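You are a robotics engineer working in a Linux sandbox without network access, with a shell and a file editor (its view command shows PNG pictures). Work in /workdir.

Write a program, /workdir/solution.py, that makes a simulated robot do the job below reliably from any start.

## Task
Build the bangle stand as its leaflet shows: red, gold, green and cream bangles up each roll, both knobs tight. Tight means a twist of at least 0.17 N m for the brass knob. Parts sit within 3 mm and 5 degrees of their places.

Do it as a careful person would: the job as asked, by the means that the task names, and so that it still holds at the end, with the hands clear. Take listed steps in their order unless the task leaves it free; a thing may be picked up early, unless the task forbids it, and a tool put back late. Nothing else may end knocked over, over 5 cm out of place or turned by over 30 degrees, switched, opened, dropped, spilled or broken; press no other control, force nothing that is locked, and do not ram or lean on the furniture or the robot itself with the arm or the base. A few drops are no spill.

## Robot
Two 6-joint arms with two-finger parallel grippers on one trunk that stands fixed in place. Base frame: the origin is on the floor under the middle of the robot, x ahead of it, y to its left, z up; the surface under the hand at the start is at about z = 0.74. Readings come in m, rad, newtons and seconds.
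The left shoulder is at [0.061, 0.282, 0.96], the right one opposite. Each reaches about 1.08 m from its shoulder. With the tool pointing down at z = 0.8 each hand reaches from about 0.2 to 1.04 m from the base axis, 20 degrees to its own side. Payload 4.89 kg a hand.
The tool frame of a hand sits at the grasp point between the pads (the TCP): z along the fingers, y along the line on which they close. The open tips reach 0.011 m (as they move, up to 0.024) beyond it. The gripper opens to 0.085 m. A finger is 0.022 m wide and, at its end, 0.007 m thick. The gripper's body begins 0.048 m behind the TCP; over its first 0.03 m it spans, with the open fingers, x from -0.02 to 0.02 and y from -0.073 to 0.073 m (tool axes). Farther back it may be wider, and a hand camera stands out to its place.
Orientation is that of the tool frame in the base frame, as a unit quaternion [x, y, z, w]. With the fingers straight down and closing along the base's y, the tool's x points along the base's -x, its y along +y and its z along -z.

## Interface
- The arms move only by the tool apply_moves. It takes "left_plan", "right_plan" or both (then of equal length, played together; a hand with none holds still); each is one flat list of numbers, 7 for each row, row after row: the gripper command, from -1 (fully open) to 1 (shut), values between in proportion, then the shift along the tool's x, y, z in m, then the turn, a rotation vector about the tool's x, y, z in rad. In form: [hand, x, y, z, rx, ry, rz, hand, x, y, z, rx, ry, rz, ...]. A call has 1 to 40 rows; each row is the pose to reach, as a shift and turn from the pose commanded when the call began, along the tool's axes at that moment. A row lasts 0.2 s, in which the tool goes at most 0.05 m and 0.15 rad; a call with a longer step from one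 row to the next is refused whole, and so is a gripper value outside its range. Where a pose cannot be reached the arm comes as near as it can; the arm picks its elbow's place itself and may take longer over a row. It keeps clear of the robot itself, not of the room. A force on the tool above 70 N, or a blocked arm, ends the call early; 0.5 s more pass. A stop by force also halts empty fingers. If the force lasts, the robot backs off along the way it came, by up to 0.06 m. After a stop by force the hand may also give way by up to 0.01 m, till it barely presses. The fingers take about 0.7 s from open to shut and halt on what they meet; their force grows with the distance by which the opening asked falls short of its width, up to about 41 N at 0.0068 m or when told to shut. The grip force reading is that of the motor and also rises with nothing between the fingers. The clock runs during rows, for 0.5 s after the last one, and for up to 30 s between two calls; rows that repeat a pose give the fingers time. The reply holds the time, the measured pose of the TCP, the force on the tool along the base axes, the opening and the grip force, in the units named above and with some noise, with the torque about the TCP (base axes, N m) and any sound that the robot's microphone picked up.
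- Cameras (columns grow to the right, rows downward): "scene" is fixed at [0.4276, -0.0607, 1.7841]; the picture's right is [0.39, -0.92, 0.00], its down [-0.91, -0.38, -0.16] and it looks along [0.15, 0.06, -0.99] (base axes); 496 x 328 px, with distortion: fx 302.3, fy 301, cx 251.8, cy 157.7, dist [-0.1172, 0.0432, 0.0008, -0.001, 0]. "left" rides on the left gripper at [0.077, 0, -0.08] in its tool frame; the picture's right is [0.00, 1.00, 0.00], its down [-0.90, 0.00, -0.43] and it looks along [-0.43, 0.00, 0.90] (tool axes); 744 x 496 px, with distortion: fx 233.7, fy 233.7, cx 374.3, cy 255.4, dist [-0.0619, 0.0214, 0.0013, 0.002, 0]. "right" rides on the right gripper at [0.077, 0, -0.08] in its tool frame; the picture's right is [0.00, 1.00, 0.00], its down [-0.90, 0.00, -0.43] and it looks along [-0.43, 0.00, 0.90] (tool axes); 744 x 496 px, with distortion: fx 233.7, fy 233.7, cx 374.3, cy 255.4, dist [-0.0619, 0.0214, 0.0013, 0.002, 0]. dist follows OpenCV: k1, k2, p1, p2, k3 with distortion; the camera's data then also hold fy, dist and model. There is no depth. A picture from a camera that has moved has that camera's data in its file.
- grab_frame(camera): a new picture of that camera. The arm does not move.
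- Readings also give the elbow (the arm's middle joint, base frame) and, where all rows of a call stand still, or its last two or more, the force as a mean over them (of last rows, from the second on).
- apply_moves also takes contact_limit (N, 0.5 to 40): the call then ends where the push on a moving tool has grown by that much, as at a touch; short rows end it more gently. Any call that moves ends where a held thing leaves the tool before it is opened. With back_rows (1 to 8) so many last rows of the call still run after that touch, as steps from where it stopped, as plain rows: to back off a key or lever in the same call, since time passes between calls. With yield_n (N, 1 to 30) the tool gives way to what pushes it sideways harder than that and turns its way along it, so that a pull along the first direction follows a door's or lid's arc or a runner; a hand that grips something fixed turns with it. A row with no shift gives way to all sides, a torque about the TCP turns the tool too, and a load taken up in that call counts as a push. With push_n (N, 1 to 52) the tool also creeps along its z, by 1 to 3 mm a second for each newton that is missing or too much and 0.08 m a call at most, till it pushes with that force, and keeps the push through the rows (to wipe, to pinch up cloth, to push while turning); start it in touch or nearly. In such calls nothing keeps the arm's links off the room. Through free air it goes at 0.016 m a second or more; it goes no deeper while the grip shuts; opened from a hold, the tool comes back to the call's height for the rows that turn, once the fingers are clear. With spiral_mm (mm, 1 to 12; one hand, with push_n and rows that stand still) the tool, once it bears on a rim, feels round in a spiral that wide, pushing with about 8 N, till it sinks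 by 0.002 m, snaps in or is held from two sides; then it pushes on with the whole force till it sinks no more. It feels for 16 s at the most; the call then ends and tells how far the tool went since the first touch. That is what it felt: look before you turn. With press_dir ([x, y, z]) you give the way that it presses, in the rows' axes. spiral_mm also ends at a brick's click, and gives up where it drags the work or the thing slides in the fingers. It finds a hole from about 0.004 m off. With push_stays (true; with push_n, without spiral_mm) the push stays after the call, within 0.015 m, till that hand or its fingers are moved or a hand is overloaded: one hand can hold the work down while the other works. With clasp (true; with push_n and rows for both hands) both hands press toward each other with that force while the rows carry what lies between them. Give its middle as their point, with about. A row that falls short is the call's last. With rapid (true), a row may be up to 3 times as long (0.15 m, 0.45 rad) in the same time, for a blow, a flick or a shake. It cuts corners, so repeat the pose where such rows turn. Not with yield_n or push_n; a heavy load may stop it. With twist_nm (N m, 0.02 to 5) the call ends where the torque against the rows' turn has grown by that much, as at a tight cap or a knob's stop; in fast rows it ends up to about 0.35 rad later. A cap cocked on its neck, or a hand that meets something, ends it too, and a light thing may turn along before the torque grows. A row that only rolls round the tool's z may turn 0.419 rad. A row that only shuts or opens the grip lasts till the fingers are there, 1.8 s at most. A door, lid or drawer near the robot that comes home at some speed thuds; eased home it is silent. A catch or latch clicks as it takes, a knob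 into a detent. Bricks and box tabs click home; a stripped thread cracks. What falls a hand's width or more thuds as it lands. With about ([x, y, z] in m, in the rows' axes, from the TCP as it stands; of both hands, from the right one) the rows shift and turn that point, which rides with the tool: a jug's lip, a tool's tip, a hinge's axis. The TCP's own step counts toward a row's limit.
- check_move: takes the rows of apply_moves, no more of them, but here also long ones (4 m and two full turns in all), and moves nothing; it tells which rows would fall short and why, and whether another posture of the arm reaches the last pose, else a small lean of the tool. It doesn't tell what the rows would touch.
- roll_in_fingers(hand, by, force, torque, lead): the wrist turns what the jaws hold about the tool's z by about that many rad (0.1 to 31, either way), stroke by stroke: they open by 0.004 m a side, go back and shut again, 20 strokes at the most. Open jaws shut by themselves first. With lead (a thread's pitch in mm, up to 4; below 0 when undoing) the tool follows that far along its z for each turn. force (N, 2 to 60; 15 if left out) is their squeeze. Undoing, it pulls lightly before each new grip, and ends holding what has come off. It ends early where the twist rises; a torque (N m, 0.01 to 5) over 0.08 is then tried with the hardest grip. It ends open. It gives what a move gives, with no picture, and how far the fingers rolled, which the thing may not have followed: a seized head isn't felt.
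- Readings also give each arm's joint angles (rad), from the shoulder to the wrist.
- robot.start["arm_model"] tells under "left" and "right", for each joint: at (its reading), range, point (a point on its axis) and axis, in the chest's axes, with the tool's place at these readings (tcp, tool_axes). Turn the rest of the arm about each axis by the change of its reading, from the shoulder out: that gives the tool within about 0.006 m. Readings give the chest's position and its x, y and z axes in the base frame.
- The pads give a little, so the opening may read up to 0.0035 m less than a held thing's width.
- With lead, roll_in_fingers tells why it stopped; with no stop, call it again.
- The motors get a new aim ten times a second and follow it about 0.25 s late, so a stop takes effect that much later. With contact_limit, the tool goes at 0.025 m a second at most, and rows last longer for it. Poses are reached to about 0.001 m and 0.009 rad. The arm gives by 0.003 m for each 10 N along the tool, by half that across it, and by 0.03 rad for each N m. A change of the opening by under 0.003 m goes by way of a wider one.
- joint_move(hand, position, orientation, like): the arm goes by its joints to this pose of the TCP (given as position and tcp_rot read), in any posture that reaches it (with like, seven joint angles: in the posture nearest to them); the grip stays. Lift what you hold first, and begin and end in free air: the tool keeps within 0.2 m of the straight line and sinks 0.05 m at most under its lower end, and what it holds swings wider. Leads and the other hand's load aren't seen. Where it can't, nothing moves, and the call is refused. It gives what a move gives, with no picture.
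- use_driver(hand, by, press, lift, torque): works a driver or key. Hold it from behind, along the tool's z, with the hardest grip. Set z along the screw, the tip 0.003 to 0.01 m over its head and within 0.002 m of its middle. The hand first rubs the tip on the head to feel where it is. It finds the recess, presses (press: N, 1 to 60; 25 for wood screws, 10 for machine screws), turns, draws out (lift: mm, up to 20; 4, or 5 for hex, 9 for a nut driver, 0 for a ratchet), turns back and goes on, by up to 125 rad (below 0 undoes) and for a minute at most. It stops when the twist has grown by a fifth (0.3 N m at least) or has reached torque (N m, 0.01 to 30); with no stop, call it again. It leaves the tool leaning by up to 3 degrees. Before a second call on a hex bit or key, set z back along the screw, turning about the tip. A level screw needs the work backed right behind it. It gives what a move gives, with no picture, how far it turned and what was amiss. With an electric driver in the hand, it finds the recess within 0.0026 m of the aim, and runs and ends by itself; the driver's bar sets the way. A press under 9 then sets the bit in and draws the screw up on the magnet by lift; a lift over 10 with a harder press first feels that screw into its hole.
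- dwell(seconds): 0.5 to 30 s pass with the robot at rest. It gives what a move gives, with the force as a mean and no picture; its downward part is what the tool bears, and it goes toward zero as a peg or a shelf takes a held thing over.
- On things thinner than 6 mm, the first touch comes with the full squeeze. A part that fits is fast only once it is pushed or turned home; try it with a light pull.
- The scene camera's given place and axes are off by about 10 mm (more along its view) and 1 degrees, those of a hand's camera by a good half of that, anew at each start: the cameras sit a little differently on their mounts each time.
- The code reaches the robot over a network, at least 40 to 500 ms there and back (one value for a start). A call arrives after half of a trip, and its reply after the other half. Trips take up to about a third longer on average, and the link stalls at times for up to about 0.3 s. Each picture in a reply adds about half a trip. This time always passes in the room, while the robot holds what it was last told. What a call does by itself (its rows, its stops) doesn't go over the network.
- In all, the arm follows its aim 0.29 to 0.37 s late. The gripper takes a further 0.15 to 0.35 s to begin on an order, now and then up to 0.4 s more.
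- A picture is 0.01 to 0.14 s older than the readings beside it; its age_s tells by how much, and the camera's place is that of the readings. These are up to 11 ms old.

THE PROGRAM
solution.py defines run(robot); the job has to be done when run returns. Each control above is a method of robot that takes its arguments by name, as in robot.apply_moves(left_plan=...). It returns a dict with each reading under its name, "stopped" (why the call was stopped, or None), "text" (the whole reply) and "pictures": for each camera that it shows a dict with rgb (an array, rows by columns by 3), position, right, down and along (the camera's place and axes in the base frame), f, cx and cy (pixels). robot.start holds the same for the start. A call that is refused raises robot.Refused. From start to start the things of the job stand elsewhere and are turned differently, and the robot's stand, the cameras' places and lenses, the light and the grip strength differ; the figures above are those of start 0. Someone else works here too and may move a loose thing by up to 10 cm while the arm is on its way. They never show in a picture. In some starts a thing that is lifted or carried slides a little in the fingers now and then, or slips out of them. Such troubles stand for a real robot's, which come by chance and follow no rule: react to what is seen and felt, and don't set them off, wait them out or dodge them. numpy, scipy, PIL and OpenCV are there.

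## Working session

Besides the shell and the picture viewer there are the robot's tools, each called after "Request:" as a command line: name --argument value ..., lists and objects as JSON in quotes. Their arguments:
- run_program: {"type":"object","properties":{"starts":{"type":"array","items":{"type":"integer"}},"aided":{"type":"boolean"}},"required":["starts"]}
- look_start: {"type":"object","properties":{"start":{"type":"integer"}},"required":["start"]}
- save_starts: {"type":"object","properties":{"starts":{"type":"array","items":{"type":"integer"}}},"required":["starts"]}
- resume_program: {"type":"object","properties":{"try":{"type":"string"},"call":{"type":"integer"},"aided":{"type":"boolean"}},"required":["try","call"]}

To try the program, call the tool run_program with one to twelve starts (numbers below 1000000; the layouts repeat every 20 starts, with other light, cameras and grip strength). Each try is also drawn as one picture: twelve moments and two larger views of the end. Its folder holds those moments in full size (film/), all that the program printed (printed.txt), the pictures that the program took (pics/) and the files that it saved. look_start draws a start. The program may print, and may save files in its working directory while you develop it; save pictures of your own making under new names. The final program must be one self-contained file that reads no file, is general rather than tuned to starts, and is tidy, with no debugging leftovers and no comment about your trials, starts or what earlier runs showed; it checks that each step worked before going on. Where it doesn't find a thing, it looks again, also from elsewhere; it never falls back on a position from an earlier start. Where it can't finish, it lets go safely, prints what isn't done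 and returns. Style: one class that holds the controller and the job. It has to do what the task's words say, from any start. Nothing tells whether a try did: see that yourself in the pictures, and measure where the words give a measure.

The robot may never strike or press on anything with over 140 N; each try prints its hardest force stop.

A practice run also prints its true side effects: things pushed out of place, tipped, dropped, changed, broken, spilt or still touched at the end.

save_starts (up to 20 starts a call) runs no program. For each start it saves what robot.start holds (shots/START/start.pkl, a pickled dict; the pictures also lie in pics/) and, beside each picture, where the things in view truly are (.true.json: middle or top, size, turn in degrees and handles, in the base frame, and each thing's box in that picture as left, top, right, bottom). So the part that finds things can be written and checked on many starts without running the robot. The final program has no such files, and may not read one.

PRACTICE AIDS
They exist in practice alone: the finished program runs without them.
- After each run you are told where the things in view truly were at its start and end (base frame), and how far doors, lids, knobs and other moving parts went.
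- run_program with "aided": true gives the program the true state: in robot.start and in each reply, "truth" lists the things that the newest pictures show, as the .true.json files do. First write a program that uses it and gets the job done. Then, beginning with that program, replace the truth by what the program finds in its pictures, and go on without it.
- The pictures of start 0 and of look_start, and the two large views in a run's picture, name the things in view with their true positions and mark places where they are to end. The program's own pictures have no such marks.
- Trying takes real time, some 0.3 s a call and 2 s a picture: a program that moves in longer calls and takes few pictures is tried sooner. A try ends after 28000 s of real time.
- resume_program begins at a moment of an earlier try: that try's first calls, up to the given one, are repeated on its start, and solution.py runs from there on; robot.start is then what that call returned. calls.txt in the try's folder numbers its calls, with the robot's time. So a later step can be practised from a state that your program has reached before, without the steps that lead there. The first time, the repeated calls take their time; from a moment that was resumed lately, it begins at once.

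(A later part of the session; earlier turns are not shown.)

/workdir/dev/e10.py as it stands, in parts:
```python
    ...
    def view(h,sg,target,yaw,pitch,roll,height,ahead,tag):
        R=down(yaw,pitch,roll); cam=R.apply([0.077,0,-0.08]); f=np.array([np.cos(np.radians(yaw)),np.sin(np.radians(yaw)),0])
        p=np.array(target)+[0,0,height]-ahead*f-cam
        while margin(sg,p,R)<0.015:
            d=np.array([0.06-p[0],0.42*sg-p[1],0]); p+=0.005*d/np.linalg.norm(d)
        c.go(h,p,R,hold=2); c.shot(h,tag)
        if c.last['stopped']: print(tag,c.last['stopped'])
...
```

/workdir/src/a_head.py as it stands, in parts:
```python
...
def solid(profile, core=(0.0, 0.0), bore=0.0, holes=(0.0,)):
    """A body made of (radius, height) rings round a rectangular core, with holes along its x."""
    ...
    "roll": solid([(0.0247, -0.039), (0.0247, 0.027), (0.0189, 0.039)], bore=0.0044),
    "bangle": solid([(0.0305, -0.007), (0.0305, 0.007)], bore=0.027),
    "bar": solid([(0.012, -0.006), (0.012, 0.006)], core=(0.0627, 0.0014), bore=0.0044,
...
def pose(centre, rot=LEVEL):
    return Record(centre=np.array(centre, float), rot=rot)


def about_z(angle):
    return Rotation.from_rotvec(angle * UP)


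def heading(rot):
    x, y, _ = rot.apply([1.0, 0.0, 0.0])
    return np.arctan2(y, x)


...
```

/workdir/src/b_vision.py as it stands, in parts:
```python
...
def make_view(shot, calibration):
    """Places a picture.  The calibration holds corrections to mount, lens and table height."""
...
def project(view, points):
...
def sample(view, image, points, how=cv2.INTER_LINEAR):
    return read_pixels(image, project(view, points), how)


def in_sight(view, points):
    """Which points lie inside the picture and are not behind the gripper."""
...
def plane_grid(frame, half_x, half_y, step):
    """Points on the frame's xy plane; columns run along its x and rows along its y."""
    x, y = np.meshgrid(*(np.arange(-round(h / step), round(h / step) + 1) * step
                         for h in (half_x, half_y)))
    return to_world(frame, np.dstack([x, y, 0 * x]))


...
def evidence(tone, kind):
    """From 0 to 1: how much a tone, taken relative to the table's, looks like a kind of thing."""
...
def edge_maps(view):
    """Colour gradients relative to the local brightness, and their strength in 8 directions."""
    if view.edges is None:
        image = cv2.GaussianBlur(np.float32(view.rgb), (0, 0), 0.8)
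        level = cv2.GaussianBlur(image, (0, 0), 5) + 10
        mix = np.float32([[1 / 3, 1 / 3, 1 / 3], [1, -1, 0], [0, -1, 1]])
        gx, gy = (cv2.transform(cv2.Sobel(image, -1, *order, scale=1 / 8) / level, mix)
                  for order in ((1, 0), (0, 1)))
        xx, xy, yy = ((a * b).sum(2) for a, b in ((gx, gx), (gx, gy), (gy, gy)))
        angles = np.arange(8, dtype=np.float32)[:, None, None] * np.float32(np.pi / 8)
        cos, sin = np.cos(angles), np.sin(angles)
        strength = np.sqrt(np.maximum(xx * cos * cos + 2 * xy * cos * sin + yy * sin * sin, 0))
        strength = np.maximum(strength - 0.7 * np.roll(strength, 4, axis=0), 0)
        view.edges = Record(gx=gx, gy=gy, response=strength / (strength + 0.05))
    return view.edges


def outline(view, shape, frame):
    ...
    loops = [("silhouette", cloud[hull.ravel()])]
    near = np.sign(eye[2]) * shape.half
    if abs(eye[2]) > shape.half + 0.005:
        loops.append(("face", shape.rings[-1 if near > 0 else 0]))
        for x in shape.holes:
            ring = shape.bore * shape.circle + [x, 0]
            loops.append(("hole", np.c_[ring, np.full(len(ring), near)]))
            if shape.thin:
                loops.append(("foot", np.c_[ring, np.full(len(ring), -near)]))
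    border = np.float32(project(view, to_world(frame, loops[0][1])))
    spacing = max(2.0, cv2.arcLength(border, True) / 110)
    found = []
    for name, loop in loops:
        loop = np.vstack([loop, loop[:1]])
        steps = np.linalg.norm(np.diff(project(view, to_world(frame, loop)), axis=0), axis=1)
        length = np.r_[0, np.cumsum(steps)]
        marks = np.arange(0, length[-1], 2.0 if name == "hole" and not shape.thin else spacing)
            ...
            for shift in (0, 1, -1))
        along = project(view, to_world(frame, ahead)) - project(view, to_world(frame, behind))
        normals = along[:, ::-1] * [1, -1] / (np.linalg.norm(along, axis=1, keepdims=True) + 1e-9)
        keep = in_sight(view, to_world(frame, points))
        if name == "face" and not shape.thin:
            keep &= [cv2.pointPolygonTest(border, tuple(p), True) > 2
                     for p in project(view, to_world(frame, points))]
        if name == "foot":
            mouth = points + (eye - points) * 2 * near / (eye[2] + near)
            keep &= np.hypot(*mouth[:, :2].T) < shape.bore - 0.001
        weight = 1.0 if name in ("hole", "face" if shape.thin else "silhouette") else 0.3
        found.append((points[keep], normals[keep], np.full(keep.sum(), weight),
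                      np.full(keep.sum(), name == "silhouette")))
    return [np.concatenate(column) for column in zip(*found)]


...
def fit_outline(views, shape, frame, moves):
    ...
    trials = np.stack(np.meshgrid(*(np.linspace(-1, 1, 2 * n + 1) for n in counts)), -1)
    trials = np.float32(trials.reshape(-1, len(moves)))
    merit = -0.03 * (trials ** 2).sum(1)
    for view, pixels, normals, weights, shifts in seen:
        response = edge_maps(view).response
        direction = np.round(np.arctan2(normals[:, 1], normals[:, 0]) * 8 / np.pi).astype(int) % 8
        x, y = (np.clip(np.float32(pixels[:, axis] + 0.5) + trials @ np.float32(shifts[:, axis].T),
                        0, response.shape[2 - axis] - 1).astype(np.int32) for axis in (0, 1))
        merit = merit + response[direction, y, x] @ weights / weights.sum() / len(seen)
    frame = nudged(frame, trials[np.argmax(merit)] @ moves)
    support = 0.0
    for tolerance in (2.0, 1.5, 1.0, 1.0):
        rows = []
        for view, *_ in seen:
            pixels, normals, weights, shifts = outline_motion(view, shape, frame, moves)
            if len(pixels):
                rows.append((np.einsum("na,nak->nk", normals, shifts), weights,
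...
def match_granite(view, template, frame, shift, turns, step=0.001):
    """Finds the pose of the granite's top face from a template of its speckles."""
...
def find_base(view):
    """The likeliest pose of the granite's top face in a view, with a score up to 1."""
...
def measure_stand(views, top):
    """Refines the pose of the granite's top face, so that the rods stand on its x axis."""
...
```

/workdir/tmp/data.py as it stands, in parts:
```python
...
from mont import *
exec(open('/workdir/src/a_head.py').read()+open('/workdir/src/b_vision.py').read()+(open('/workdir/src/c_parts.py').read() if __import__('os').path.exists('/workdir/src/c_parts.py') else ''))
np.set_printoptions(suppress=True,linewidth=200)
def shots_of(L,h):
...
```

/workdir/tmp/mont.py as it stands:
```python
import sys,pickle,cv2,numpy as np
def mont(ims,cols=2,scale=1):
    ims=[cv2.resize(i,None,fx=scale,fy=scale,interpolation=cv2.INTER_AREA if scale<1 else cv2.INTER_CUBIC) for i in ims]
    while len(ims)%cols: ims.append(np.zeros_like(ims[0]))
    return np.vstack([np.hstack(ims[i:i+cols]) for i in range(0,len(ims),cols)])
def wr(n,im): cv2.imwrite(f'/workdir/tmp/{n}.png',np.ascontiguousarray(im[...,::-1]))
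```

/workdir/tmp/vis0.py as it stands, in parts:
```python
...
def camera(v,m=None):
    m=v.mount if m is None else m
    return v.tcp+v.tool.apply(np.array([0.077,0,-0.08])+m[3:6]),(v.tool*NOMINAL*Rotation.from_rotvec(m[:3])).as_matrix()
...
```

```bash
cd /workdir && python3 - <<'E'
s=open('src/b_vision.py').read()
s=s.replace('''loops.append(("foot", np.c_[ring, np.full(len(ring), -near)]))''','''loops.append(("foot", np.c_[ring, np.full(len(ring), -0.7 * near)]))''')
s=s.replace('''mouth = points + (eye - points) * 2 * near / (eye[2] + near)''','''mouth = points + (eye - points) * 1.7 * near / (eye[2] + 0.7 * near)''')
open('src/b_vision.py','w').write(s)
s=open('src/a_head.py').read()
s=s.replace('''solid([(0.0305, -0.007), (0.0305, 0.007)], bore=0.027)''','''solid([(0.0305, -0.0066), (0.0305, 0.0066)], bore=0.0268)''')
open('src/a_head.py','w').write(s)
E
python3 tmp/t5.py | sed -n 5,20p; sed -i 's/(0.0305, -0.0066), (0.0305, 0.0066)/(0.0305, -0.007), (0.0305, 0.007)/' src/a_head.py;  python3 tmp/t5.py | sed -n 5,20p; python3 tmp/t4.py | tail -4
```

```text
bangle pre [ 0.65 -0.52 15.65] 0.95 grip [ 0.84  0.1  15.65] 0.67
    gripbangle [ 0.98  0.1  15.1 ] [ 0.  -1.1  0. ] 0.79 0.1
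    heldbangle [ 1.5   0.1  14.87] [ 0.  -1.3  0. ] 0.92 0.09
    over [ 1.46  0.1  14.99] [-0.  -1.6 -0. ] 0.89 0.09
bangle pre [ 0.4  -0.21 16.47] 0.88 grip [-0.26  0.06 16.47] 0.81
    gripbangle [-0.01  0.06 16.7 ] [ 0.  -1.5  0. ] 0.79 0.09
    heldbangle [ 0.63  0.06 15.92] [ 0.  -0.6 -0. ] 0.78 0.09
    over [ 1.49  0.06 16.07] [ 0.  -3.2 -0. ] 0.77 0.09
bangle pre [ 0.   -0.55 16.91] 0.8 grip [-0.52  0.1  16.91] 0.74
    gripbangle [-0.04  0.1  16.74] [-0.  -1.4 -0. ] 0.76 0.09
    heldbangle [ 0.91  0.1  16.16] [ 0.  -0.8 -0. ] 0.81 0.1
    over [ 1.33  0.1  16.49] [ 0.  -3.2 -0. ] 0.79 0.09
bangle pre [-0.03  0.19 16.37] 0.96 grip [-0.4   0.09 16.38] 0.89
    gripbangle [ 0.06  0.09 15.9 ] [-0.  -1.4  0. ] 0.84 0.09
    heldbangle [ 0.77  0.09 15.38] [-0.  -1.3 -0. ] 0.89 0.09
    over [ 0.65  0.09 15.58] [ 0.  -1.7  0. ] 0.88 0.09
bangle pre [ 0.99 -0.51 15.25] 0.97 grip [ 1.3   0.17 15.25] 0.79
    gripbangle [ 1.09  0.17 15.44] [ 0. -1.  0.] 0.85 0.09
    heldbangle [ 1.55  0.17 15.21] [-0.  -1.3  0. ] 0.92 0.09
    over [ 1.48  0.17 15.35] [ 0.  -1.6  0. ] 0.88 0.09
bangle pre [ 0.82 -0.19 16.07] 0.87 grip [ 0.45  0.07 16.07] 0.88
    gripbangle [-0.09  0.07 16.65] [0.  0.1 0. ] 0.84 0.09
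    heldbangle [ 0.54  0.07 16.39] [-0.  -0.6 -0. ] 0.79 0.09
    over [ 1.53  0.07 16.39] [-0.  -3.1 -0. ] 0.79 0.09
bangle pre [ 0.41 -0.51 16.51] 0.79 grip [ 0.    0.1  16.51] 0.75
    gripbangle [-0.11  0.1  17.15] [-0.  -1.3  0. ] 0.78 0.13
    heldbangle [ 0.9   0.1  16.54] [-0.  -0.9 -0. ] 0.77 0.09
    over [ 1.42  0.1  16.75] [-0.  -3.1 -0. ] 0.79 0.09
bangle pre [ 0.3   0.18 15.97] 0.97 grip [ 0.2   0.23 15.97] 0.9
    gripbangle [ 0.21  0.23 16.1 ] [ 0. -1.  0.] 0.87 0.08
    heldbangle [ 0.91  0.23 15.65] [-0.  -1.3 -0. ] 0.84 0.09
    over [ 0.77  0.23 15.85] [-0.  -1.6  0. ] 0.87 0.09
bangle 474 [(0, -0.09), (0.2, -0.14), (0.4, -0.49), (0.6, -0.69), (0.8, -0.89)] [-0.23  0.06] [0.57 0.65]
roll 125 [(0, -0.15), (0.2, -0.01), (0.4, -0.05), (0.6, 0.0), (0.8, -0.16)] [0.06 0.02] [0.38 0.39]
knob 137 [(0, 0.23), (0.2, 0.56), (0.4, 0.42), (0.6, 0.27), (0.8, -0.01)] [0.01 0.03] [0.35 0.52]
bar 80 [(0, 0.35), (0.2, -0.28), (0.4, -0.35), (0.6, -0.2), (0.8, -0.09)] [-0.1  -0.07] [0.42 0.33]
```

```bash
cd /workdir && cat > tmp/t8.py <<'E'
exec(open('tmp/data.py').read())
C=pickle.load(open('tmp/cal012.pkl','rb'))
G=plane_grid(pose([0.7,0,0]),0.5,0.7,0.005)
def bare_table(view):
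    bare=np.uint8((evidence(view.tone,'anything')<0.5)&(view.tone[...,2]>-1.0))
    return cv2.morphologyEx(bare,cv2.MORPH_OPEN,np.ones((5,5)))
def seen_through(views,points):
    free=np.zeros(points.shape[:-1],bool)
    for v in views:
        P=points[~free]; ok=in_sight(v,P)&(P[:,2]<v.camera.centre[2]-0.03)
        px=project(v,P[ok]).round().astype(int); ok[ok]=v.bare[px[:,1],px[:,0]]>0
        free[~free]=ok
    return free
ims=[];raw=[]
for s in range(20,29):
    L=pickle.load(open(f'runs/012_start{s}/log.pkl','rb')); t0=time.time()
    V=[make_view(x,C[s,h][0]) for h in ('left','right') for x in shots_of(L,h)]
    for v in V: v.bare=bare_table(v)
    hid=[~seen_through(V,G+[0.74*z,0,z]) for z in (0,0.04,0.08,0.12)]
    im=np.uint8(np.dstack([hid[0],hid[0]&hid[1]&hid[2],np.all(hid,0)])*255).transpose(1,0,2)[::-1,::-1]
    print(s,time.time()-t0,[ (t['name'],t['centre'],t['size'],t['yaw']) for t in L[1]['truth'] if 'leaf' in t['name']])
    ims.append(cv2.resize(np.ascontiguousarray(im),None,fx=2,fy=2,interpolation=cv2.INTER_NEAREST))
wr('a',mont(ims,3))
E
python3 tmp/t8.py
```

```text
20 1.0375959873199463 []
21 1.0721731185913086 []
22 1.1012394428253174 []
23 1.074488639831543 []
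24 1.1401722431182861 [('bangle leaflet', [0.873, 0.036, 0.873], [0.42, 0.193, 0.265], -90.0)]
25 1.0397639274597168 [('bangle leaflet', [0.966, 0.047, 0.873], [0.42, 0.193, 0.265], -89.0)]
26 0.9857077598571777 [('bangle leaflet', [1.031, 0.079, 0.873], [0.42, 0.193, 0.265], -90.0)]
27 1.1162753105163574 []
28 1.1383333206176758 []
```

View /workdir/tmp/a.png

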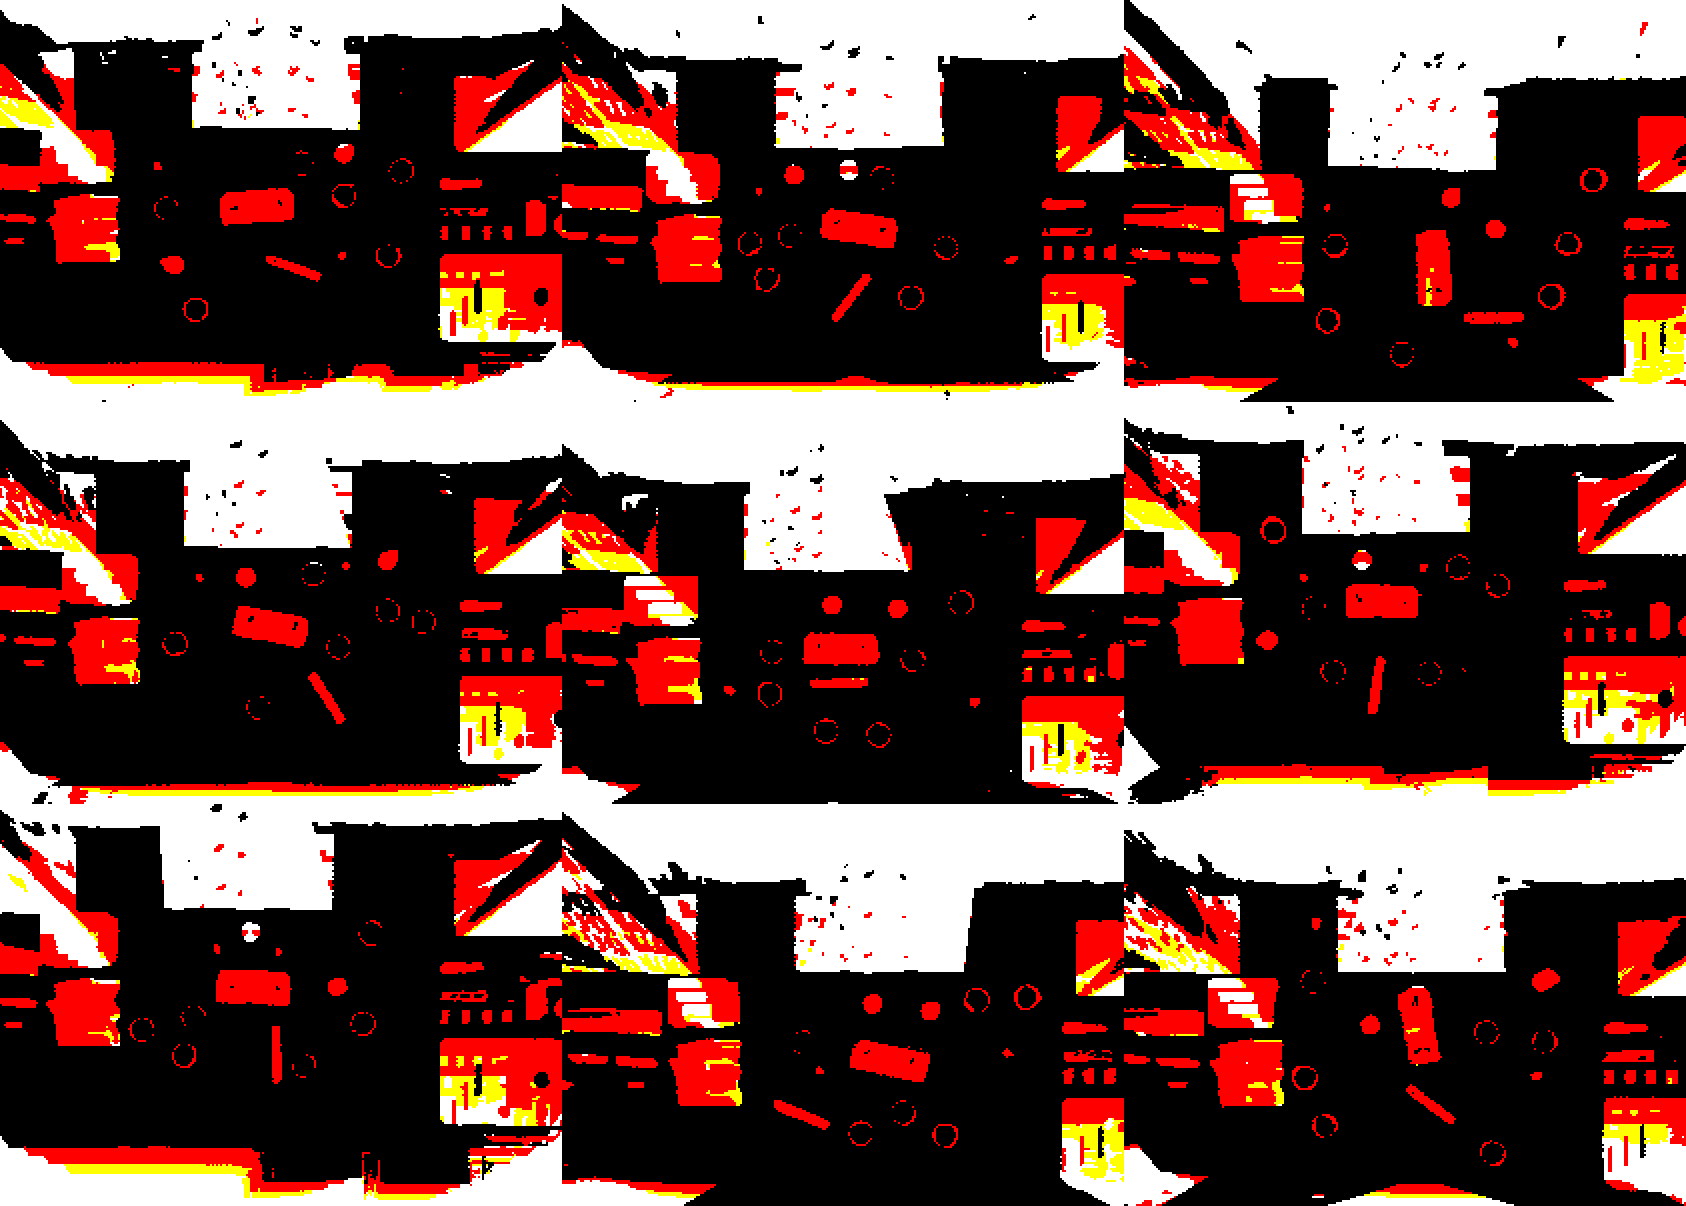

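```bash
cd /workdir && grep -n '"bangle": solid' src/a_head.py && grep -n '0.7 \* near' src/b_vision.py
```

```text
45:    "bangle": solid([(0.0305, -0.007), (0.0305, 0.007)], bore=0.0268),
141:                loops.append(("foot", np.c_[ring, np.full(len(ring), -0.7 * near)]))
160:            mouth = points + (eye - points) * 1.7 * near / (eye[2] + 0.7 * near)
```

```bash
cd /workdir && for r in 008 009 010; do echo == $r; sed -n '/^def run/,$p' runs/${r}_start0/solution.py; cut -c1-250 runs/${r}_start0/printed.txt | tail -32; done
```

```text
== 008
def run(robot):
    c = C(robot); rel=c.rel
    c.grip['right']=1-2*0.022/0.085
    c.cmd['right']=(np.array([0.6812,0.0563,0.8778]),down(-85)); c.cmd['left']=(np.array([0.55,0.38,0.97]),down(0))
    B=np.array([0.6812,0.0557]); u=np.array([np.cos(np.radians(-85)),np.sin(np.radians(-85))])
    rod={'right':B+0.052*u,'left':B-0.052*u}
    h='right'
    def pick(h,xy,z,w,gap,yaw=0,tag=''):
        R=down(yaw); c.grip[h]=1-2*min(0.085,w+0.022)/0.085
        c.go(h,[*xy,0.92],R); c.go(h,[*xy,z+0.02],R)
        rel(h,[0,0,-0.02],v=0.005,contact_limit=10); c.fingers(h,gap)
        off=R.inv().apply(np.r_[xy,z]-c.pose(h)[0])*[1,0,0]; print('off',off)
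        c.go(h,[*xy,0.94],R); c.shot(h,'held'+tag); return off
    def tr(name):
        r=c.shot(h,'t'); print([ (t['centre'],t['yaw'],t['tilt']) for t in r['truth'] if t['name'] in name])
    c.go(h,hold=3,push_n=6,spiral_mm=2); print(c.last['stopped']); tr(['carrying bar','granite base'])
    c.cmd[h]=(c.pose(h)[0],down(-85))
    c.fingers(h,0.045); rel(h,[0,0,0.08]); tr(['carrying bar'])
    off=pick(h,(0.561,-0.1503),0.7695,0.027,0.022,0,'knob')
    xy=rod[h]-down(0).apply(off)[:2]
    c.go(h,[*xy,0.94]); c.go(h,[*xy,0.905])
    rel(h,[0,0,-0.025],v=0.002,contact_limit=4); tr(['brass knob'])
    c.save()
go right t 327.8 p [0.6815 0.0564 0.8655] err [  0.3   0.1 -12.3] rot [ 1.  1. -4.] F [-0.3, 0.3, 0.3] T [0.03, -0.01, -0.01] gap 0.0281 32.3 stopped in row 4 (right hand):
   TEXT ['the right tool went since the first touch: [-0.0002, -0.0007, -0.0123]']
stopped in row 4 (right hand): it sank and bears again, or is held from two sides; the commanded pose is now the measured one
[([0.681, 0.056, 0.802], -85.0, 0), ([0.681, 0.056, 0.846], -85.0, 0)]
go right t 329.6 p [0.6815 0.0564 0.8655] err [0. 0. 0.] rot [ 1.  4. -4.] F [1.4, -0.3, 0.5] T [0.01, -0.01, -0.02] gap 0.0449 0.0 
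go right t 330.8 p [0.6818 0.0564 0.9451] err [ 0.3  0.  -0.4] rot [ 1.  1. -4.] F [-1.4, 0.1, 0.6] T [-0.02, -0.01, -0.02] gap 0.0449 0.0 
[([0.681, 0.056, 0.846], -85.0, 0)]
go right t 333.9 p [ 0.5602 -0.1502  0.9203] err [-0.8  0.1  0.3] rot [ 2.  2. -6.] F [-0.3, 0.0, 0.2] T [0.01, -0.03, 0.0] gap 0.0493 0.0 
go right t 335.5 p [ 0.5599 -0.1501  0.79  ] err [-1.1  0.2  0.5] rot [ 4.  4. -6.] F [0.5, -0.2, -0.4] T [0.01, 0.0, -0.03] gap 0.0493 0.1 
go right t 337.3 p [ 0.5597 -0.1503  0.7701] err [-1.3  0.   0.6] rot [ 4.  2. -6.] F [-0.2, 0.2, 0.6] T [0.02, 0.0, -0.01] gap 0.0493 0.0 
go right t 339.9 p [ 0.5596 -0.1503  0.7699] err [-1.4  0.   0.4] rot [ 4.  2. -6.] F [0.0, -0.4, -0.1] T [0.02, -0.01, -0.04] gap 0.0266 23.9 
off [-0.0014  0.      0.    ]
go right t 341.7 p [ 0.5604 -0.1498  0.9391] err [-0.6  0.5 -0.9] rot [ 2.  4. -6.] F [0.6, -0.5, -1.1] T [-0.01, 0.02, 0.02] gap 0.0266 23.5 
go right t 343.7 p [0.6833 0.004  0.9397] err [-1.   0.1 -0.3] rot [ 4.  4. -6.] F [-0.8, -0.2, -0.4] T [-0.01, -0.02, -0.03] gap 0.0266 23.6 
go right t 344.7 p [0.6842 0.0032 0.9052] err [-0.1 -0.7  0.2] rot [ 4.  2. -6.] F [-0.2, -0.9, -1.5] T [-0.01, 0.01, 0.01] gap 0.0266 23.8 
go right t 347.2 p [0.6837 0.0038 0.8892] err [-0.6 -0.1  9.2] rot [ 4.  2. -6.] F [0.5, 0.4, -0.1] T [0.01, 0.0, 0.02] gap 0.0266 23.4 stopped in row 10 (right hand)
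[([0.783, 0.304, 0.751], 158.0, 0), ([0.686, 0.004, 0.87], 162.0, 0)]
== 009
def run(robot):
    c = C(robot); rel=c.rel; h='right'
    c.grip['right']=1-2*0.022/0.085
    def tr(name):
        r=c.shot(h,'t'); print([ (t['centre'],t['yaw'],t['tilt']) for t in r['truth'] if t['name'] in name])
    for by in [6.283,6.283,31,31]:
        c.last=robot.roll_in_fingers(hand=h,by=by,force=20,torque=0.25,lead=1.0); c.rep(h,'roll'); print(c.last['stopped'],c.last['right_joint angles'], [k for k in c.last if not k.startswith(('left','right'))])
        tr(['brass knob','granite base'])
    c.save()
roll right t 377.8 p [0.6856 0.0038 0.8882] err [ 1.9 -0.1 -1.3] rot [ 2. -0.  8.] F [-0.1, 0.5, -0.4] T [0.02, 0.0, -0.01] gap 0.0406 0.0 
   TEXT ['fingers rolled: 6.283', 'strokes: 4']
None [0.415, 0.721, 0.0, 1.239, 1.96, 1.566, 0.415] ['stopped', 'text', 'clock', 'chest position', 'chest axes', 'fingers rolled', 'strokes', 'truth', 'pictures']
[([0.681, 0.056, 0.802], -85.0, 0), ([0.783, 0.304, 0.751], 158.0, 0), ([0.686, 0.004, 0.869], 162.0, 0)]
roll right t 408.9 p [0.6856 0.0034 0.8877] err [ 1.9 -0.5 -1.8] rot [20. 10.  8.] F [-0.4, -1.0, 0.3] T [0.01, 0.01, 0.0] gap 0.0406 0.0 
   TEXT ['fingers rolled: 6.283', 'strokes: 4']
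None [0.408, 0.719, 0.0, 1.243, 1.96, 1.545, 0.408] ['stopped', 'text', 'clock', 'chest position', 'chest axes', 'fingers rolled', 'strokes', 'truth', 'pictures']
[([0.681, 0.056, 0.802], -85.0, 0), ([0.783, 0.304, 0.751], 158.0, 0), ([0.685, 0.004, 0.868], 164.0, 0)]
roll right t 478.7 p [0.6855 0.003  0.8846] err [ 1.8 -0.9 -4.9] rot [  -12.    33. -2251.] F [0.1, -1.2, -0.4] T [0.0, 0.0, 0.0] gap 0.0406 0.0 
   TEXT ['fingers rolled: 17.977', 'strokes: 7']
None [0.408, 0.724, 0.0, 1.241, 1.96, 1.546, 2.667] ['stopped', 'text', 'clock', 'chest position', 'chest axes', 'fingers rolled', 'strokes', 'truth', 'pictures']
[([0.681, 0.055, 0.802], -85.0, 0), ([0.783, 0.304, 0.751], 158.0, 0), ([0.685, 0.004, 0.864], -144.0, 0)]
roll right t 529.8 p [0.6854 0.0036 0.8832] err [ 1.7 -0.3 -6.3] rot [ 11.   3. 515.] F [0.4, 0.0, -0.7] T [0.0, 0.01, 0.0] gap 0.0396 0.0 the twist at the wrist rose to
   TEXT ['fingers rolled: 7.487', 'strokes: 5', 'stopped: the twist at the wrist rose to the torque asked for']
the twist at the wrist rose to the torque asked for [0.412, 0.726, 0.0, 1.244, 1.967, 1.557, -0.096] ['stopped', 'text', 'clock', 'chest position', 'chest axes', 'fingers rolled', 'strokes', 'truth', 'pictures']
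[([0.681, 0.055, 0.802], -85.0, 0), ([0.783, 0.304, 0.751], 158.0, 0), ([0.685, 0.004, 0.863], 133.0, 0)]
== 010
def run(robot):
    c = C(robot); rel=c.rel; h='right'
    c.grip['right']=1-2*0.022/0.085
    def tr(name):
        r=c.shot(h,'t'); print([ (t['centre'],t['yaw'],t['tilt']) for t in r['truth'] if t['name'] in name])
    def twist(a,step,lead=0.0,**kw):
        n=int(np.ceil(abs(a)/step)); rows=[]
        for i in range(1,n+1): rows+=[c.grip[h],0,0,lead*a/6.283*i/n,0,0,a*i/n]
        j0=c.last[h+'_joint angles'][6]
        c.last=robot.apply_moves(**{h+'_plan':[float(x) for x in rows]},**kw)
        j1=c.last[h+'_joint angles'][6]; p,R=c.cmd[h]
        done=a if not c.last['stopped'] else j1-j0
        c.cmd[h]=(p-[0,0,lead*done/6.283],R*Ro.from_rotvec([0,0,done])); c.rep(h,'twist %.2f j %.2f'%(j1-j0,j1))
        if c.last['stopped']: print(c.last['stopped'])
    c.cmd[h]=(np.array([0.6843,0.0039,0.8892]),down(0))
    c.fingers(h,0.036); c.go(h,[0.6857,0.0036,0.8892],down(0),v=0.001,contact_limit=5); tr(['brass knob'])
    for k in range(9):
        twist(-2.6-c.last[h+'_joint angles'][6],0.41)
        c.fingers(h,0.0245)
        try: twist(5.2,0.41,0.00125,twist_nm=0.1)
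        except robot.Refused as e:
            print('refused',e); twist(5.2,0.41,0,twist_nm=0.1); c.cmd[h]
        st=c.last['stopped']; tr(['brass knob','granite base'])
        if st: break
        c.fingers(h,0.036); c.go(h,[0.6857,0.0036,0.8892-0.00103*(k+1)])
    c.dwell(h,1.0)
    c.fingers(h,0.036); twist(-1.5-c.last[h+'_joint angles'][6],0.41); c.fingers(h,0.0); c.dwell(h,1.0)
    for k in range(24):
        twist(0.04,0.02); c.dwell(h,0.6)
        if k%4==3: tr(['brass knob','granite base'])
    c.save()
twist 0.03 j -1.08 right t 467.8 p [0.6854 0.0042 0.8824] err [-0.3  0.6  0.8] rot [ 4.  1. 30.] F [-0.5, 2.7, -0.1] T [0.02, 0.02, 0.45] gap 0.0263 40.7 
dwell right t 468.9 p [0.6854 0.0041 0.8824] err [-0.3  0.5  0.8] rot [ 4.  1. 23.] F [-1.0, 3.6, -0.1] T [-0.09, -0.17, 0.3] gap 0.0263 41.0 
twist 0.03 j -1.04 right t 470.1 p [0.6854 0.0042 0.8824] err [-0.3  0.6  0.8] rot [ 2.  1. 28.] F [-1.0, 0.2, 0.1] T [-0.03, -0.01, 0.55] gap 0.0263 40.7 
dwell right t 471.2 p [0.6854 0.0042 0.8824] err [-0.3  0.6  0.8] rot [ 0.  3. 22.] F [1.4, -1.0, -0.9] T [0.05, 0.01, 0.33] gap 0.0263 41.1 
[([0.681, 0.056, 0.802], -85.0, 0), ([0.783, 0.304, 0.751], 158.0, 0), ([0.685, 0.004, 0.863], 131.0, 0)]
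twist 0.03 j -1.00 right t 472.5 p [0.6854 0.0043 0.8824] err [-0.3  0.7  0.8] rot [ 2.  1. 31.] F [0.7, 0.1, 0.1] T [-0.03, 0.01, 0.58] gap 0.0263 40.4 
dwell right t 473.6 p [0.6854 0.0042 0.8824] err [-0.3  0.6  0.8] rot [ 2.  1. 24.] F [-0.9, 0.8, 1.0] T [-0.07, -0.12, 0.39] gap 0.0263 40.5 
twist 0.03 j -0.96 right t 474.8 p [0.6854 0.0043 0.8824] err [-0.3  0.7  0.8] rot [ 3. -0. 30.] F [0.1, 0.0, 0.4] T [0.02, 0.04, 0.52] gap 0.0263 40.9 
dwell right t 476.0 p [0.6854 0.0043 0.8824] err [-0.3  0.7  0.8] rot [ 1. -2. 24.] F [2.1, -0.2, -0.7] T [0.15, 0.18, 0.2] gap 0.0263 40.6 
twist 0.03 j -0.92 right t 477.2 p [0.6854 0.0044 0.8824] err [-0.3  0.8  0.8] rot [ 3. -0. 30.] F [0.2, -0.1, -0.7] T [-0.03, -0.08, 0.48] gap 0.0266 41.0 
dwell right t 478.3 p [0.6854 0.0044 0.8824] err [-0.3  0.8  0.8] rot [ 3. -0. 26.] F [0.7, -0.7, 0.1] T [0.18, 0.15, 0.26] gap 0.0266 40.6 
twist 0.04 j -0.87 right t 479.5 p [0.6854 0.0044 0.8823] err [-0.3  0.8  0.7] rot [ 3. -0. 24.] F [0.0, 0.2, 0.0] T [0.01, -0.03, 0.48] gap 0.0266 41.4 
dwell right t 480.6 p [0.6854 0.0044 0.8823] err [-0.3  0.8  0.7] rot [ 4.  1. 20.] F [-0.5, 0.5, 1.1] T [-0.11, -0.1, 0.35] gap 0.0266 40.9 
[([0.681, 0.056, 0.802], -86.0, 0), ([0.783, 0.304, 0.751], 158.0, 0), ([0.685, 0.004, 0.863], 128.0, 0)]
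twist 0.04 j -0.83 right t 481.9 p [0.6854 0.0045 0.8823] err [-0.3  0.9  0.7] rot [ 3. -0. 24.] F [-0.4, -0.3, 0.7] T [-0.02, -0.07, 0.42] gap 0.0266 40.9 
dwell right t 483.1 p [0.6854 0.0045 0.8823] err [-0.3  0.9  0.7] rot [ 4.  1. 20.] F [-0.8, 0.1, 1.3] T [-0.11, -0.09, 0.39] gap 0.0266 41.0 
twist 0.04 j -0.79 right t 484.2 p [0.6854 0.0042 0.8823] err [-0.3  0.6  0.7] rot [ 2.  1. 24.] F [-1.4, 2.7, 0.9] T [0.02, 0.0, 0.37] gap 0.0266 40.7 
dwell right t 485.4 p [0.6854 0.0041 0.8823] err [-0.3  0.5  0.7] rot [ 2.  1. 18.] F [-3.2, 2.2, 0.7] T [0.13, -0.02, 0.25] gap 0.0266 41.0 
twist 0.04 j -0.75 right t 486.5 p [0.6853 0.004  0.8823] err [-0.4  0.4  0.7] rot [ 2.  1. 22.] F [-0.8, -0.4, 0.8] T [0.03, 0.0, 0.37] gap 0.0266 40.6 
dwell right t 487.6 p [0.6853 0.004  0.8823] err [-0.4  0.4  0.7] rot [ 4.  0. 18.] F [-1.2, -1.1, 1.1] T [-0.15, -0.19, 0.23] gap 0.0266 40.7 
twist 0.04 j -0.71 right t 488.8 p [0.6854 0.0041 0.8823] err [-0.3  0.5  0.7] rot [ 4.  0. 19.] F [0.9, -0.1, 0.2] T [-0.01, -0.01, 0.35] gap 0.0266 41.2 
dwell right t 490.0 p [0.6853 0.0041 0.8823] err [-0.4  0.5  0.7] rot [ 3. -1. 15.] F [0.7, 0.1, 0.4] T [0.15, 0.14, 0.15] gap 0.0266 40.7 
[([0.681, 0.055, 0.802], -86.0, 0), ([0.783, 0.304, 0.751], 158.0, 0), ([0.685, 0.004, 0.863], 127.0, 0)]
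twist 0.03 j -0.67 right t 491.2 p [0.6853 0.0041 0.8823] err [-0.4  0.5  0.7] rot [ 0.  0. 22.] F [-0.1, -0.3, 0.0] T [0.0, -0.03, 0.28] gap 0.0266 40.6 
dwell right t 492.4 p [0.6853 0.0041 0.8823] err [-0.4  0.5  0.7] rot [ 0.  0. 18.] F [-1.1, -0.7, 0.6] T [0.11, 0.15, 0.16] gap 0.0266 41.2 
twist 0.04 j -0.63 right t 493.5 p [0.6854 0.0041 0.8823] err [-0.3  0.5  0.7] rot [ 0.  0. 20.] F [0.5, 0.1, 0.2] T [0.01, 0.04, 0.2] gap 0.0266 41.3 
dwell right t 494.7 p [0.6854 0.0041 0.8823] err [-0.3  0.5  0.7] rot [ 0.  0. 18.] F [-0.2, 0.2, 0.6] T [0.01, -0.01, 0.22] gap 0.0266 40.7 
twist 0.04 j -0.59 right t 495.8 p [0.6854 0.0041 0.8823] err [-0.3  0.5  0.7] rot [ 1. -2. 22.] F [-0.5, 0.4, 1.0] T [0.02, 0.0, 0.19] gap 0.0266 40.9 
dwell right t 497.0 p [0.6854 0.0041 0.8823] err [-0.3  0.5  0.7] rot [ 1. -2. 16.] F [0.7, 0.2, 0.3] T [-0.05, -0.08, 0.12] gap 0.0266 40.4 
twist 0.04 j -0.55 right t 498.1 p [0.6854 0.0041 0.8823] err [-0.3  0.5  0.7] rot [ 1. -2. 16.] F [-1.3, -0.2, 0.3] T [-0.01, -0.03, 0.11] gap 0.0264 41.1 
dwell right t 499.4 p [0.6854 0.0041 0.8823] err [-0.3  0.5  0.7] rot [ 1. -2. 15.] F [-0.7, 0.5, 0.9] T [-0.05, -0.08, 0.07] gap 0.0264 40.7 
[([0.681, 0.055, 0.802], -86.0, 0), ([0.783, 0.304, 0.751], 158.0, 0), ([0.685, 0.004, 0.863], 126.0, 0)]
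```

```bash
cd /workdir && python3 - <<'E'
import pickle
L=pickle.load(open('runs/004_start0/log.pkl','rb')); print([(i,l['hand'][0],l['tag']) for i,l in enumerate(L)])
p=L[0]['pic']; print({k:(v if k!='rgb' else v.shape) for k,v in p.items()})
s=pickle.load(open('shots/0/start.pkl','rb')); print(s.keys()); print({k:v for k,v in s['pictures']['left'].items() if k!='rgb'}); print(s['left_position'],s['left_tcp_rot'])
import numpy as np
for i in range(20):
    s=pickle.load(open(f'shots/{i}/start.pkl','rb')); print(i,s['left_position'],s['left_tcp_rot'],s['right_position'],s['right_tcp_rot'])
E
```

```text
[(0, 'r', 'cal'), (1, 'r', 'cal'), (2, 'r', 'cal'), (3, 'r', 'cal'), (4, 'r', 'cal'), (5, 'r', 'cal'), (6, 'r', 'cal'), (7, 'r', 'cal'), (8, 'r', 'cal'), (9, 'r', 'cal'), (10, 'r', 'rods'), (11, 'r', 'rods'), (12, 'r', 'rods'), (13, 'r', 'rods'), (14, 'r', 'roll'), (15, 'r', 'roll'), (16, 'r', 'bangle'), (17, 'r', 'bangle'), (18, 'r', 'knob'), (19, 'r', 'knob'), (20, 'r', 'bar'), (21, 'r', 'gap'), (22, 'r', 'gap'), (23, 'r', 'gap'), (24, 'r', 'gap'), (25, 'r', 'gap')]
{'position': array([0.5636, 0.0565, 1.0113]), 'right': array([ 9.0e-04,  1.0e+00, -1.3e-03]), 'down': array([ 9.025e-01, -3.000e-04,  4.306e-01]), 'along': array([ 0.4306, -0.0016, -0.9025]), 'f': 233.7, 'cx': 374.3, 'cy': 255.4, 'fy': 233.7, 'dist': array([-0.0619,  0.0214,  0.0013,  0.002 ,  0.    ]), 'model': 'radial', 'age_s': 0.051, 'rgb': (496, 744, 3)}
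dict_keys(['stopped', 'text', 'clock', 'left_position', 'left_tcp_rot', 'left_ft_force', 'left_ft_torque', 'left_finger_gap', 'left_gripper_force', 'left_joint angles', 'left_elbow', 'right_position', 'right_tcp_rot', 'right_ft_force', 'right_ft_torque', 'right_finger_gap', 'right_gripper_force', 'right_joint angles', 'right_elbow', 'chest position', 'chest axes', 'pictures', 'arm_model'])
{'position': array([0.4752, 0.2896, 1.1637]), 'right': array([ 0.001 ,  1.    , -0.0017]), 'down': array([ 9.026e-01, -2.000e-04,  4.305e-01]), 'along': array([ 0.4305, -0.002 , -0.9026]), 'f': 233.7, 'cx': 374.3, 'cy': 255.4, 'fy': 233.7, 'dist': array([-0.0619,  0.0214,  0.0013,  0.002 ,  0.    ]), 'model': 'radial', 'age_s': 0.05}
[0.5526, 0.2892, 1.0848] [0.0, 1.0, 0.0, 0.0]
0 [0.5526, 0.2892, 1.0848] [0.0, 1.0, 0.0, 0.0] [0.5628, -0.2179, 1.0185] [0.0, 1.0, 0.0, 0.0]
1 [0.6259, 0.2295, 0.9871] [0.0, 1.0, 0.0, 0.0] [0.5661, -0.2717, 1.0829] [0.0, 1.0, 0.0, 0.0]
2 [0.5546, 0.0796, 1.0247] [0.0, 1.0, 0.0, 0.0] [0.4969, -0.341, 1.0922] [0.0, 1.0, 0.0, 0.0]
3 [0.54, 0.1505, 1.0917] [0.0, 1.0, 0.0, 0.0] [0.6568, -0.2829, 1.0602] [0.0, 1.0, 0.0, 0.0]
4 [0.5759, 0.2334, 1.0523] [0.0, 1.0, 0.0, 0.0] [0.5811, -0.2866, 1.0529] [0.0, 1.0, 0.0, 0.0]
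5 [0.549, 0.2581, 0.9878] [-0.001, 1.0, 0.0, 0.0] [0.5473, -0.12, 1.0849] [0.0, 1.0, 0.001, 0.0]
6 [0.6395, 0.2442, 1.017] [0.0, 1.0, 0.0, 0.0] [0.616, -0.2375, 1.0174] [0.0, 1.0, 0.0, 0.0]
7 [0.5429, 0.14, 1.0266] [0.0, 1.0, 0.0, 0.0] [0.527, -0.3532, 1.0577] [0.0, 1.0, 0.0, 0.0]
8 [0.5467, 0.1239, 1.026] [-0.001, 1.0, 0.0, 0.0] [0.577, -0.331, 1.042] [0.0, 1.0, 0.0, 0.0]
9 [0.6395, 0.4322, 1.0851] [0.0, 1.0, 0.0, 0.0] [0.5447, -0.1318, 1.0299] [0.0, 1.0, 0.0, 0.0]
10 [0.6222, 0.3363, 1.0097] [0.0, 1.0, 0.0, 0.0] [0.5584, -0.2102, 1.0867] [0.0, 1.0, 0.0, 0.0]
11 [0.5451, 0.1309, 1.0863] [-0.001, 1.0, 0.0, 0.0] [0.5109, -0.3133, 0.9895] [0.0, 1.0, 0.0, 0.0]
12 [0.607, 0.3277, 1.0153] [0.0, 1.0, 0.0, 0.0] [0.5388, -0.1543, 1.0371] [0.0, 1.0, 0.0, 0.0]
13 [0.4941, 0.3458, 1.0698] [0.0, 1.0, 0.0, 0.0] [0.6595, -0.1093, 1.0] [0.0, 1.0, 0.0, 0.0]
14 [0.5338, 0.1712, 1.0742] [0.0, 1.0, 0.0, 0.0] [0.6093, -0.2084, 1.009] [0.0, 1.0, 0.0, 0.0]
15 [0.5469, 0.2581, 0.9981] [0.0, 1.0, 0.0, 0.0] [0.5334, -0.1722, 1.0095] [0.0, 1.0, 0.0, 0.0]
16 [0.6137, 0.1977, 1.0889] [0.0, 1.0, 0.0, 0.0] [0.672, -0.3706, 1.087] [-0.001, 1.0, -0.001, 0.0]
17 [0.533, 0.1737, 1.0447] [0.0, 1.0, 0.0, 0.0] [0.5812, -0.2593, 1.0809] [0.0, 1.0, 0.0, 0.0]
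18 [0.6367, 0.234, 1.0609] [0.0, 1.0, 0.0, 0.0] [0.5909, -0.2681, 1.0157] [0.0, 1.0, 0.0, 0.0]
19 [0.5775, 0.2401, 1.0501] [0.0, 1.0, 0.0, 0.0] [0.556, -0.3023, 1.0657] [0.0, 1.0, 0.0, 0.0]
```

```bash
cd /workdir && cat > tmp/t10.py <<'E'
exec(open('tmp/data.py').read())
cal=np.load('tmp/cal0r.npy')
L4=pickle.load(open('runs/004_start0/log.pkl','rb')); S=shots_of(L4,'right'); V=[make_view(x,cal) for x in S[:10]]
_,top=find_base(V[0]); top=measure_stand(V,top); print(top.centre,np.degrees(heading(top.rot)))
def sp(view,points,step):
    tone=sample(view,view.tone,points,cv2.INTER_CUBIC)
    g=tone[...,2]; d=cv2.GaussianBlur(g,(0,0),0.0007/step)-cv2.GaussianBlur(g,(0,0),0.003/step)
    return np.float32(d/np.sqrt(cv2.GaussianBlur(d*d,(0,0),0.004/step)+0.03**2))
old=speckles
for name,fn in (('old',old),('new',sp)):
    speckles=fn
    T=np.median([speckles(v,plane_grid(top,0.096,0.042,0.001),0.001) for v in V],axis=0).astype(np.float32)
    A=[x for r in ('005','006','007','008','010') for x in shots_of(pickle.load(open(f'runs/{r}_start0/log.pkl','rb')),'right') if x.tag in('over','after','t')]
    for x in A[:19]:
        v=make_view(x,cal); t0=time.time()
        s,f=match_granite(v,T,top,0.006,np.radians([-2,-1,0,1,2])); s,f=match_granite(v,T,f,0.003,np.radians(np.arange(-.6,.61,.15)))
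        t1=time.time()-t0
        bad=max(match_granite(v,T,pose(top.centre,about_z(a)*top.rot),0.05,[0])[0] for a in np.radians(np.arange(10,351,20)))
        print(name,x.tag,round(v.tool.centre[2],3),round(s,2),round(bad,2),((f.centre-top.centre)*1e3).round(2),round(np.degrees(heading(f.rot)-heading(top.rot)),2),round(t1,2))
E
python3 tmp/t10.py
```

```text
[0.68118452 0.05611078 0.022     ] 94.98102282542122
old over 0.192 0.9 0.1 [ 0.08 -0.03  0.  ] 0.0 0.03
old after 0.225 0.83 0.11 [-0.04  0.16  0.  ] 0.0 0.03
old over 0.129 0.64 0.11 [-0.04 -0.14  0.  ] 0.0 0.03
old after 0.177 0.63 0.13 [0.07 0.02 0.  ] 0.0 0.03
old over 0.13 0.59 0.11 [ 0.16 -0.02  0.  ] 0.0 0.03
old after 0.178 0.61 0.11 [-0.12  0.04  0.  ] 0.0 0.03
old over 0.131 0.59 0.11 [-0.04  0.25  0.  ] 0.0 0.03
old after 0.176 0.61 0.11 [-0.16  0.03  0.  ] 0.0 0.03
old over 0.13 0.57 0.1 [-0.07  0.04  0.  ] 0.0 0.03
old after 0.178 0.59 0.11 [0.1  0.06 0.  ] 0.0 0.03
old over 0.159 0.3 0.1 [0.1  0.07 0.  ] 0.0 0.03
old after 0.231 0.34 0.12 [-0.18  0.04  0.  ] 0.15 0.03
old over 0.166 0.43 0.13 [0.38 0.09 0.  ] 0.15 0.03
old t 0.138 0.29 0.1 [0.03 0.28 0.  ] 0.0 0.03
old t 0.218 0.33 0.12 [0.44 0.2  0.  ] 0.15 0.03
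old t 0.154 0.43 0.12 [0.02 0.05 0.  ] 0.15 0.03
old t 0.126 0.25 0.12 [0.08 0.07 0.  ] 0.0 0.03
old t 0.206 0.33 0.12 [0.15 0.29 0.  ] 0.0 0.03
old t 0.149 0.43 0.12 [ 0.09 -0.27  0.  ] 0.0 0.03
new over 0.192 0.87 0.11 [ 0.07 -0.03  0.  ] 0.0 0.03
new after 0.225 0.79 0.1 [-0.05  0.16  0.  ] 0.0 0.03
new over 0.129 0.53 0.1 [-0.04 -0.14  0.  ] 0.0 0.03
new after 0.177 0.53 0.15 [0.05 0.01 0.  ] 0.0 0.03
new over 0.13 0.47 0.1 [ 0.13 -0.05  0.  ] 0.0 0.03
new after 0.178 0.53 0.12 [-0.11  0.03  0.  ] 0.0 0.03
new over 0.131 0.48 0.11 [-0.01  0.26  0.  ] 0.0 0.03
new after 0.176 0.53 0.13 [-0.18  0.06  0.  ] 0.0 0.03
new over 0.13 0.45 0.12 [-0.06  0.06  0.  ] 0.0 0.03
new after 0.178 0.49 0.11 [0.05 0.01 0.  ] 0.0 0.03
new over 0.159 0.28 0.1 [0.16 0.05 0.  ] 0.0 0.03
new after 0.231 0.34 0.11 [-0.14  0.08  0.  ] 0.15 0.03
new over 0.166 0.39 0.11 [0.3  0.08 0.  ] 0.15 0.03
new t 0.138 0.25 0.1 [0.02 0.28 0.  ] 0.0 0.03
new t 0.218 0.34 0.11 [0.49 0.22 0.  ] 0.15 0.03
new t 0.154 0.4 0.12 [ 0.01 -0.02  0.  ] 0.0 0.03
new t 0.126 0.2 0.11 [0.1  0.08 0.  ] 0.0 0.03
new t 0.206 0.33 0.11 [0.32 0.35 0.  ] 0.15 0.03
new t 0.149 0.39 0.12 [ 0.08 -0.29  0.  ] 0.0 0.03
```

```bash
cd /workdir && python3 - <<'E'
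s=open('src/b_vision.py').read()
s=s.replace('''view.edges = Record(gx=gx, gy=gy, response=strength / (strength + 0.05))''','''view.edges = Record(gx=gx, gy=gy, response=np.uint8(255 * strength / (strength + 0.05)))''')
s=s.replace('''response[direction, y, x] @ weights / weights.sum() / len(seen)''','''response[direction, y, x] @ weights / (255 * weights.sum() * len(seen))''')
open('src/b_vision.py','w').write(s)
E
./build.sh dev
```

```text
1357 solution.py
```

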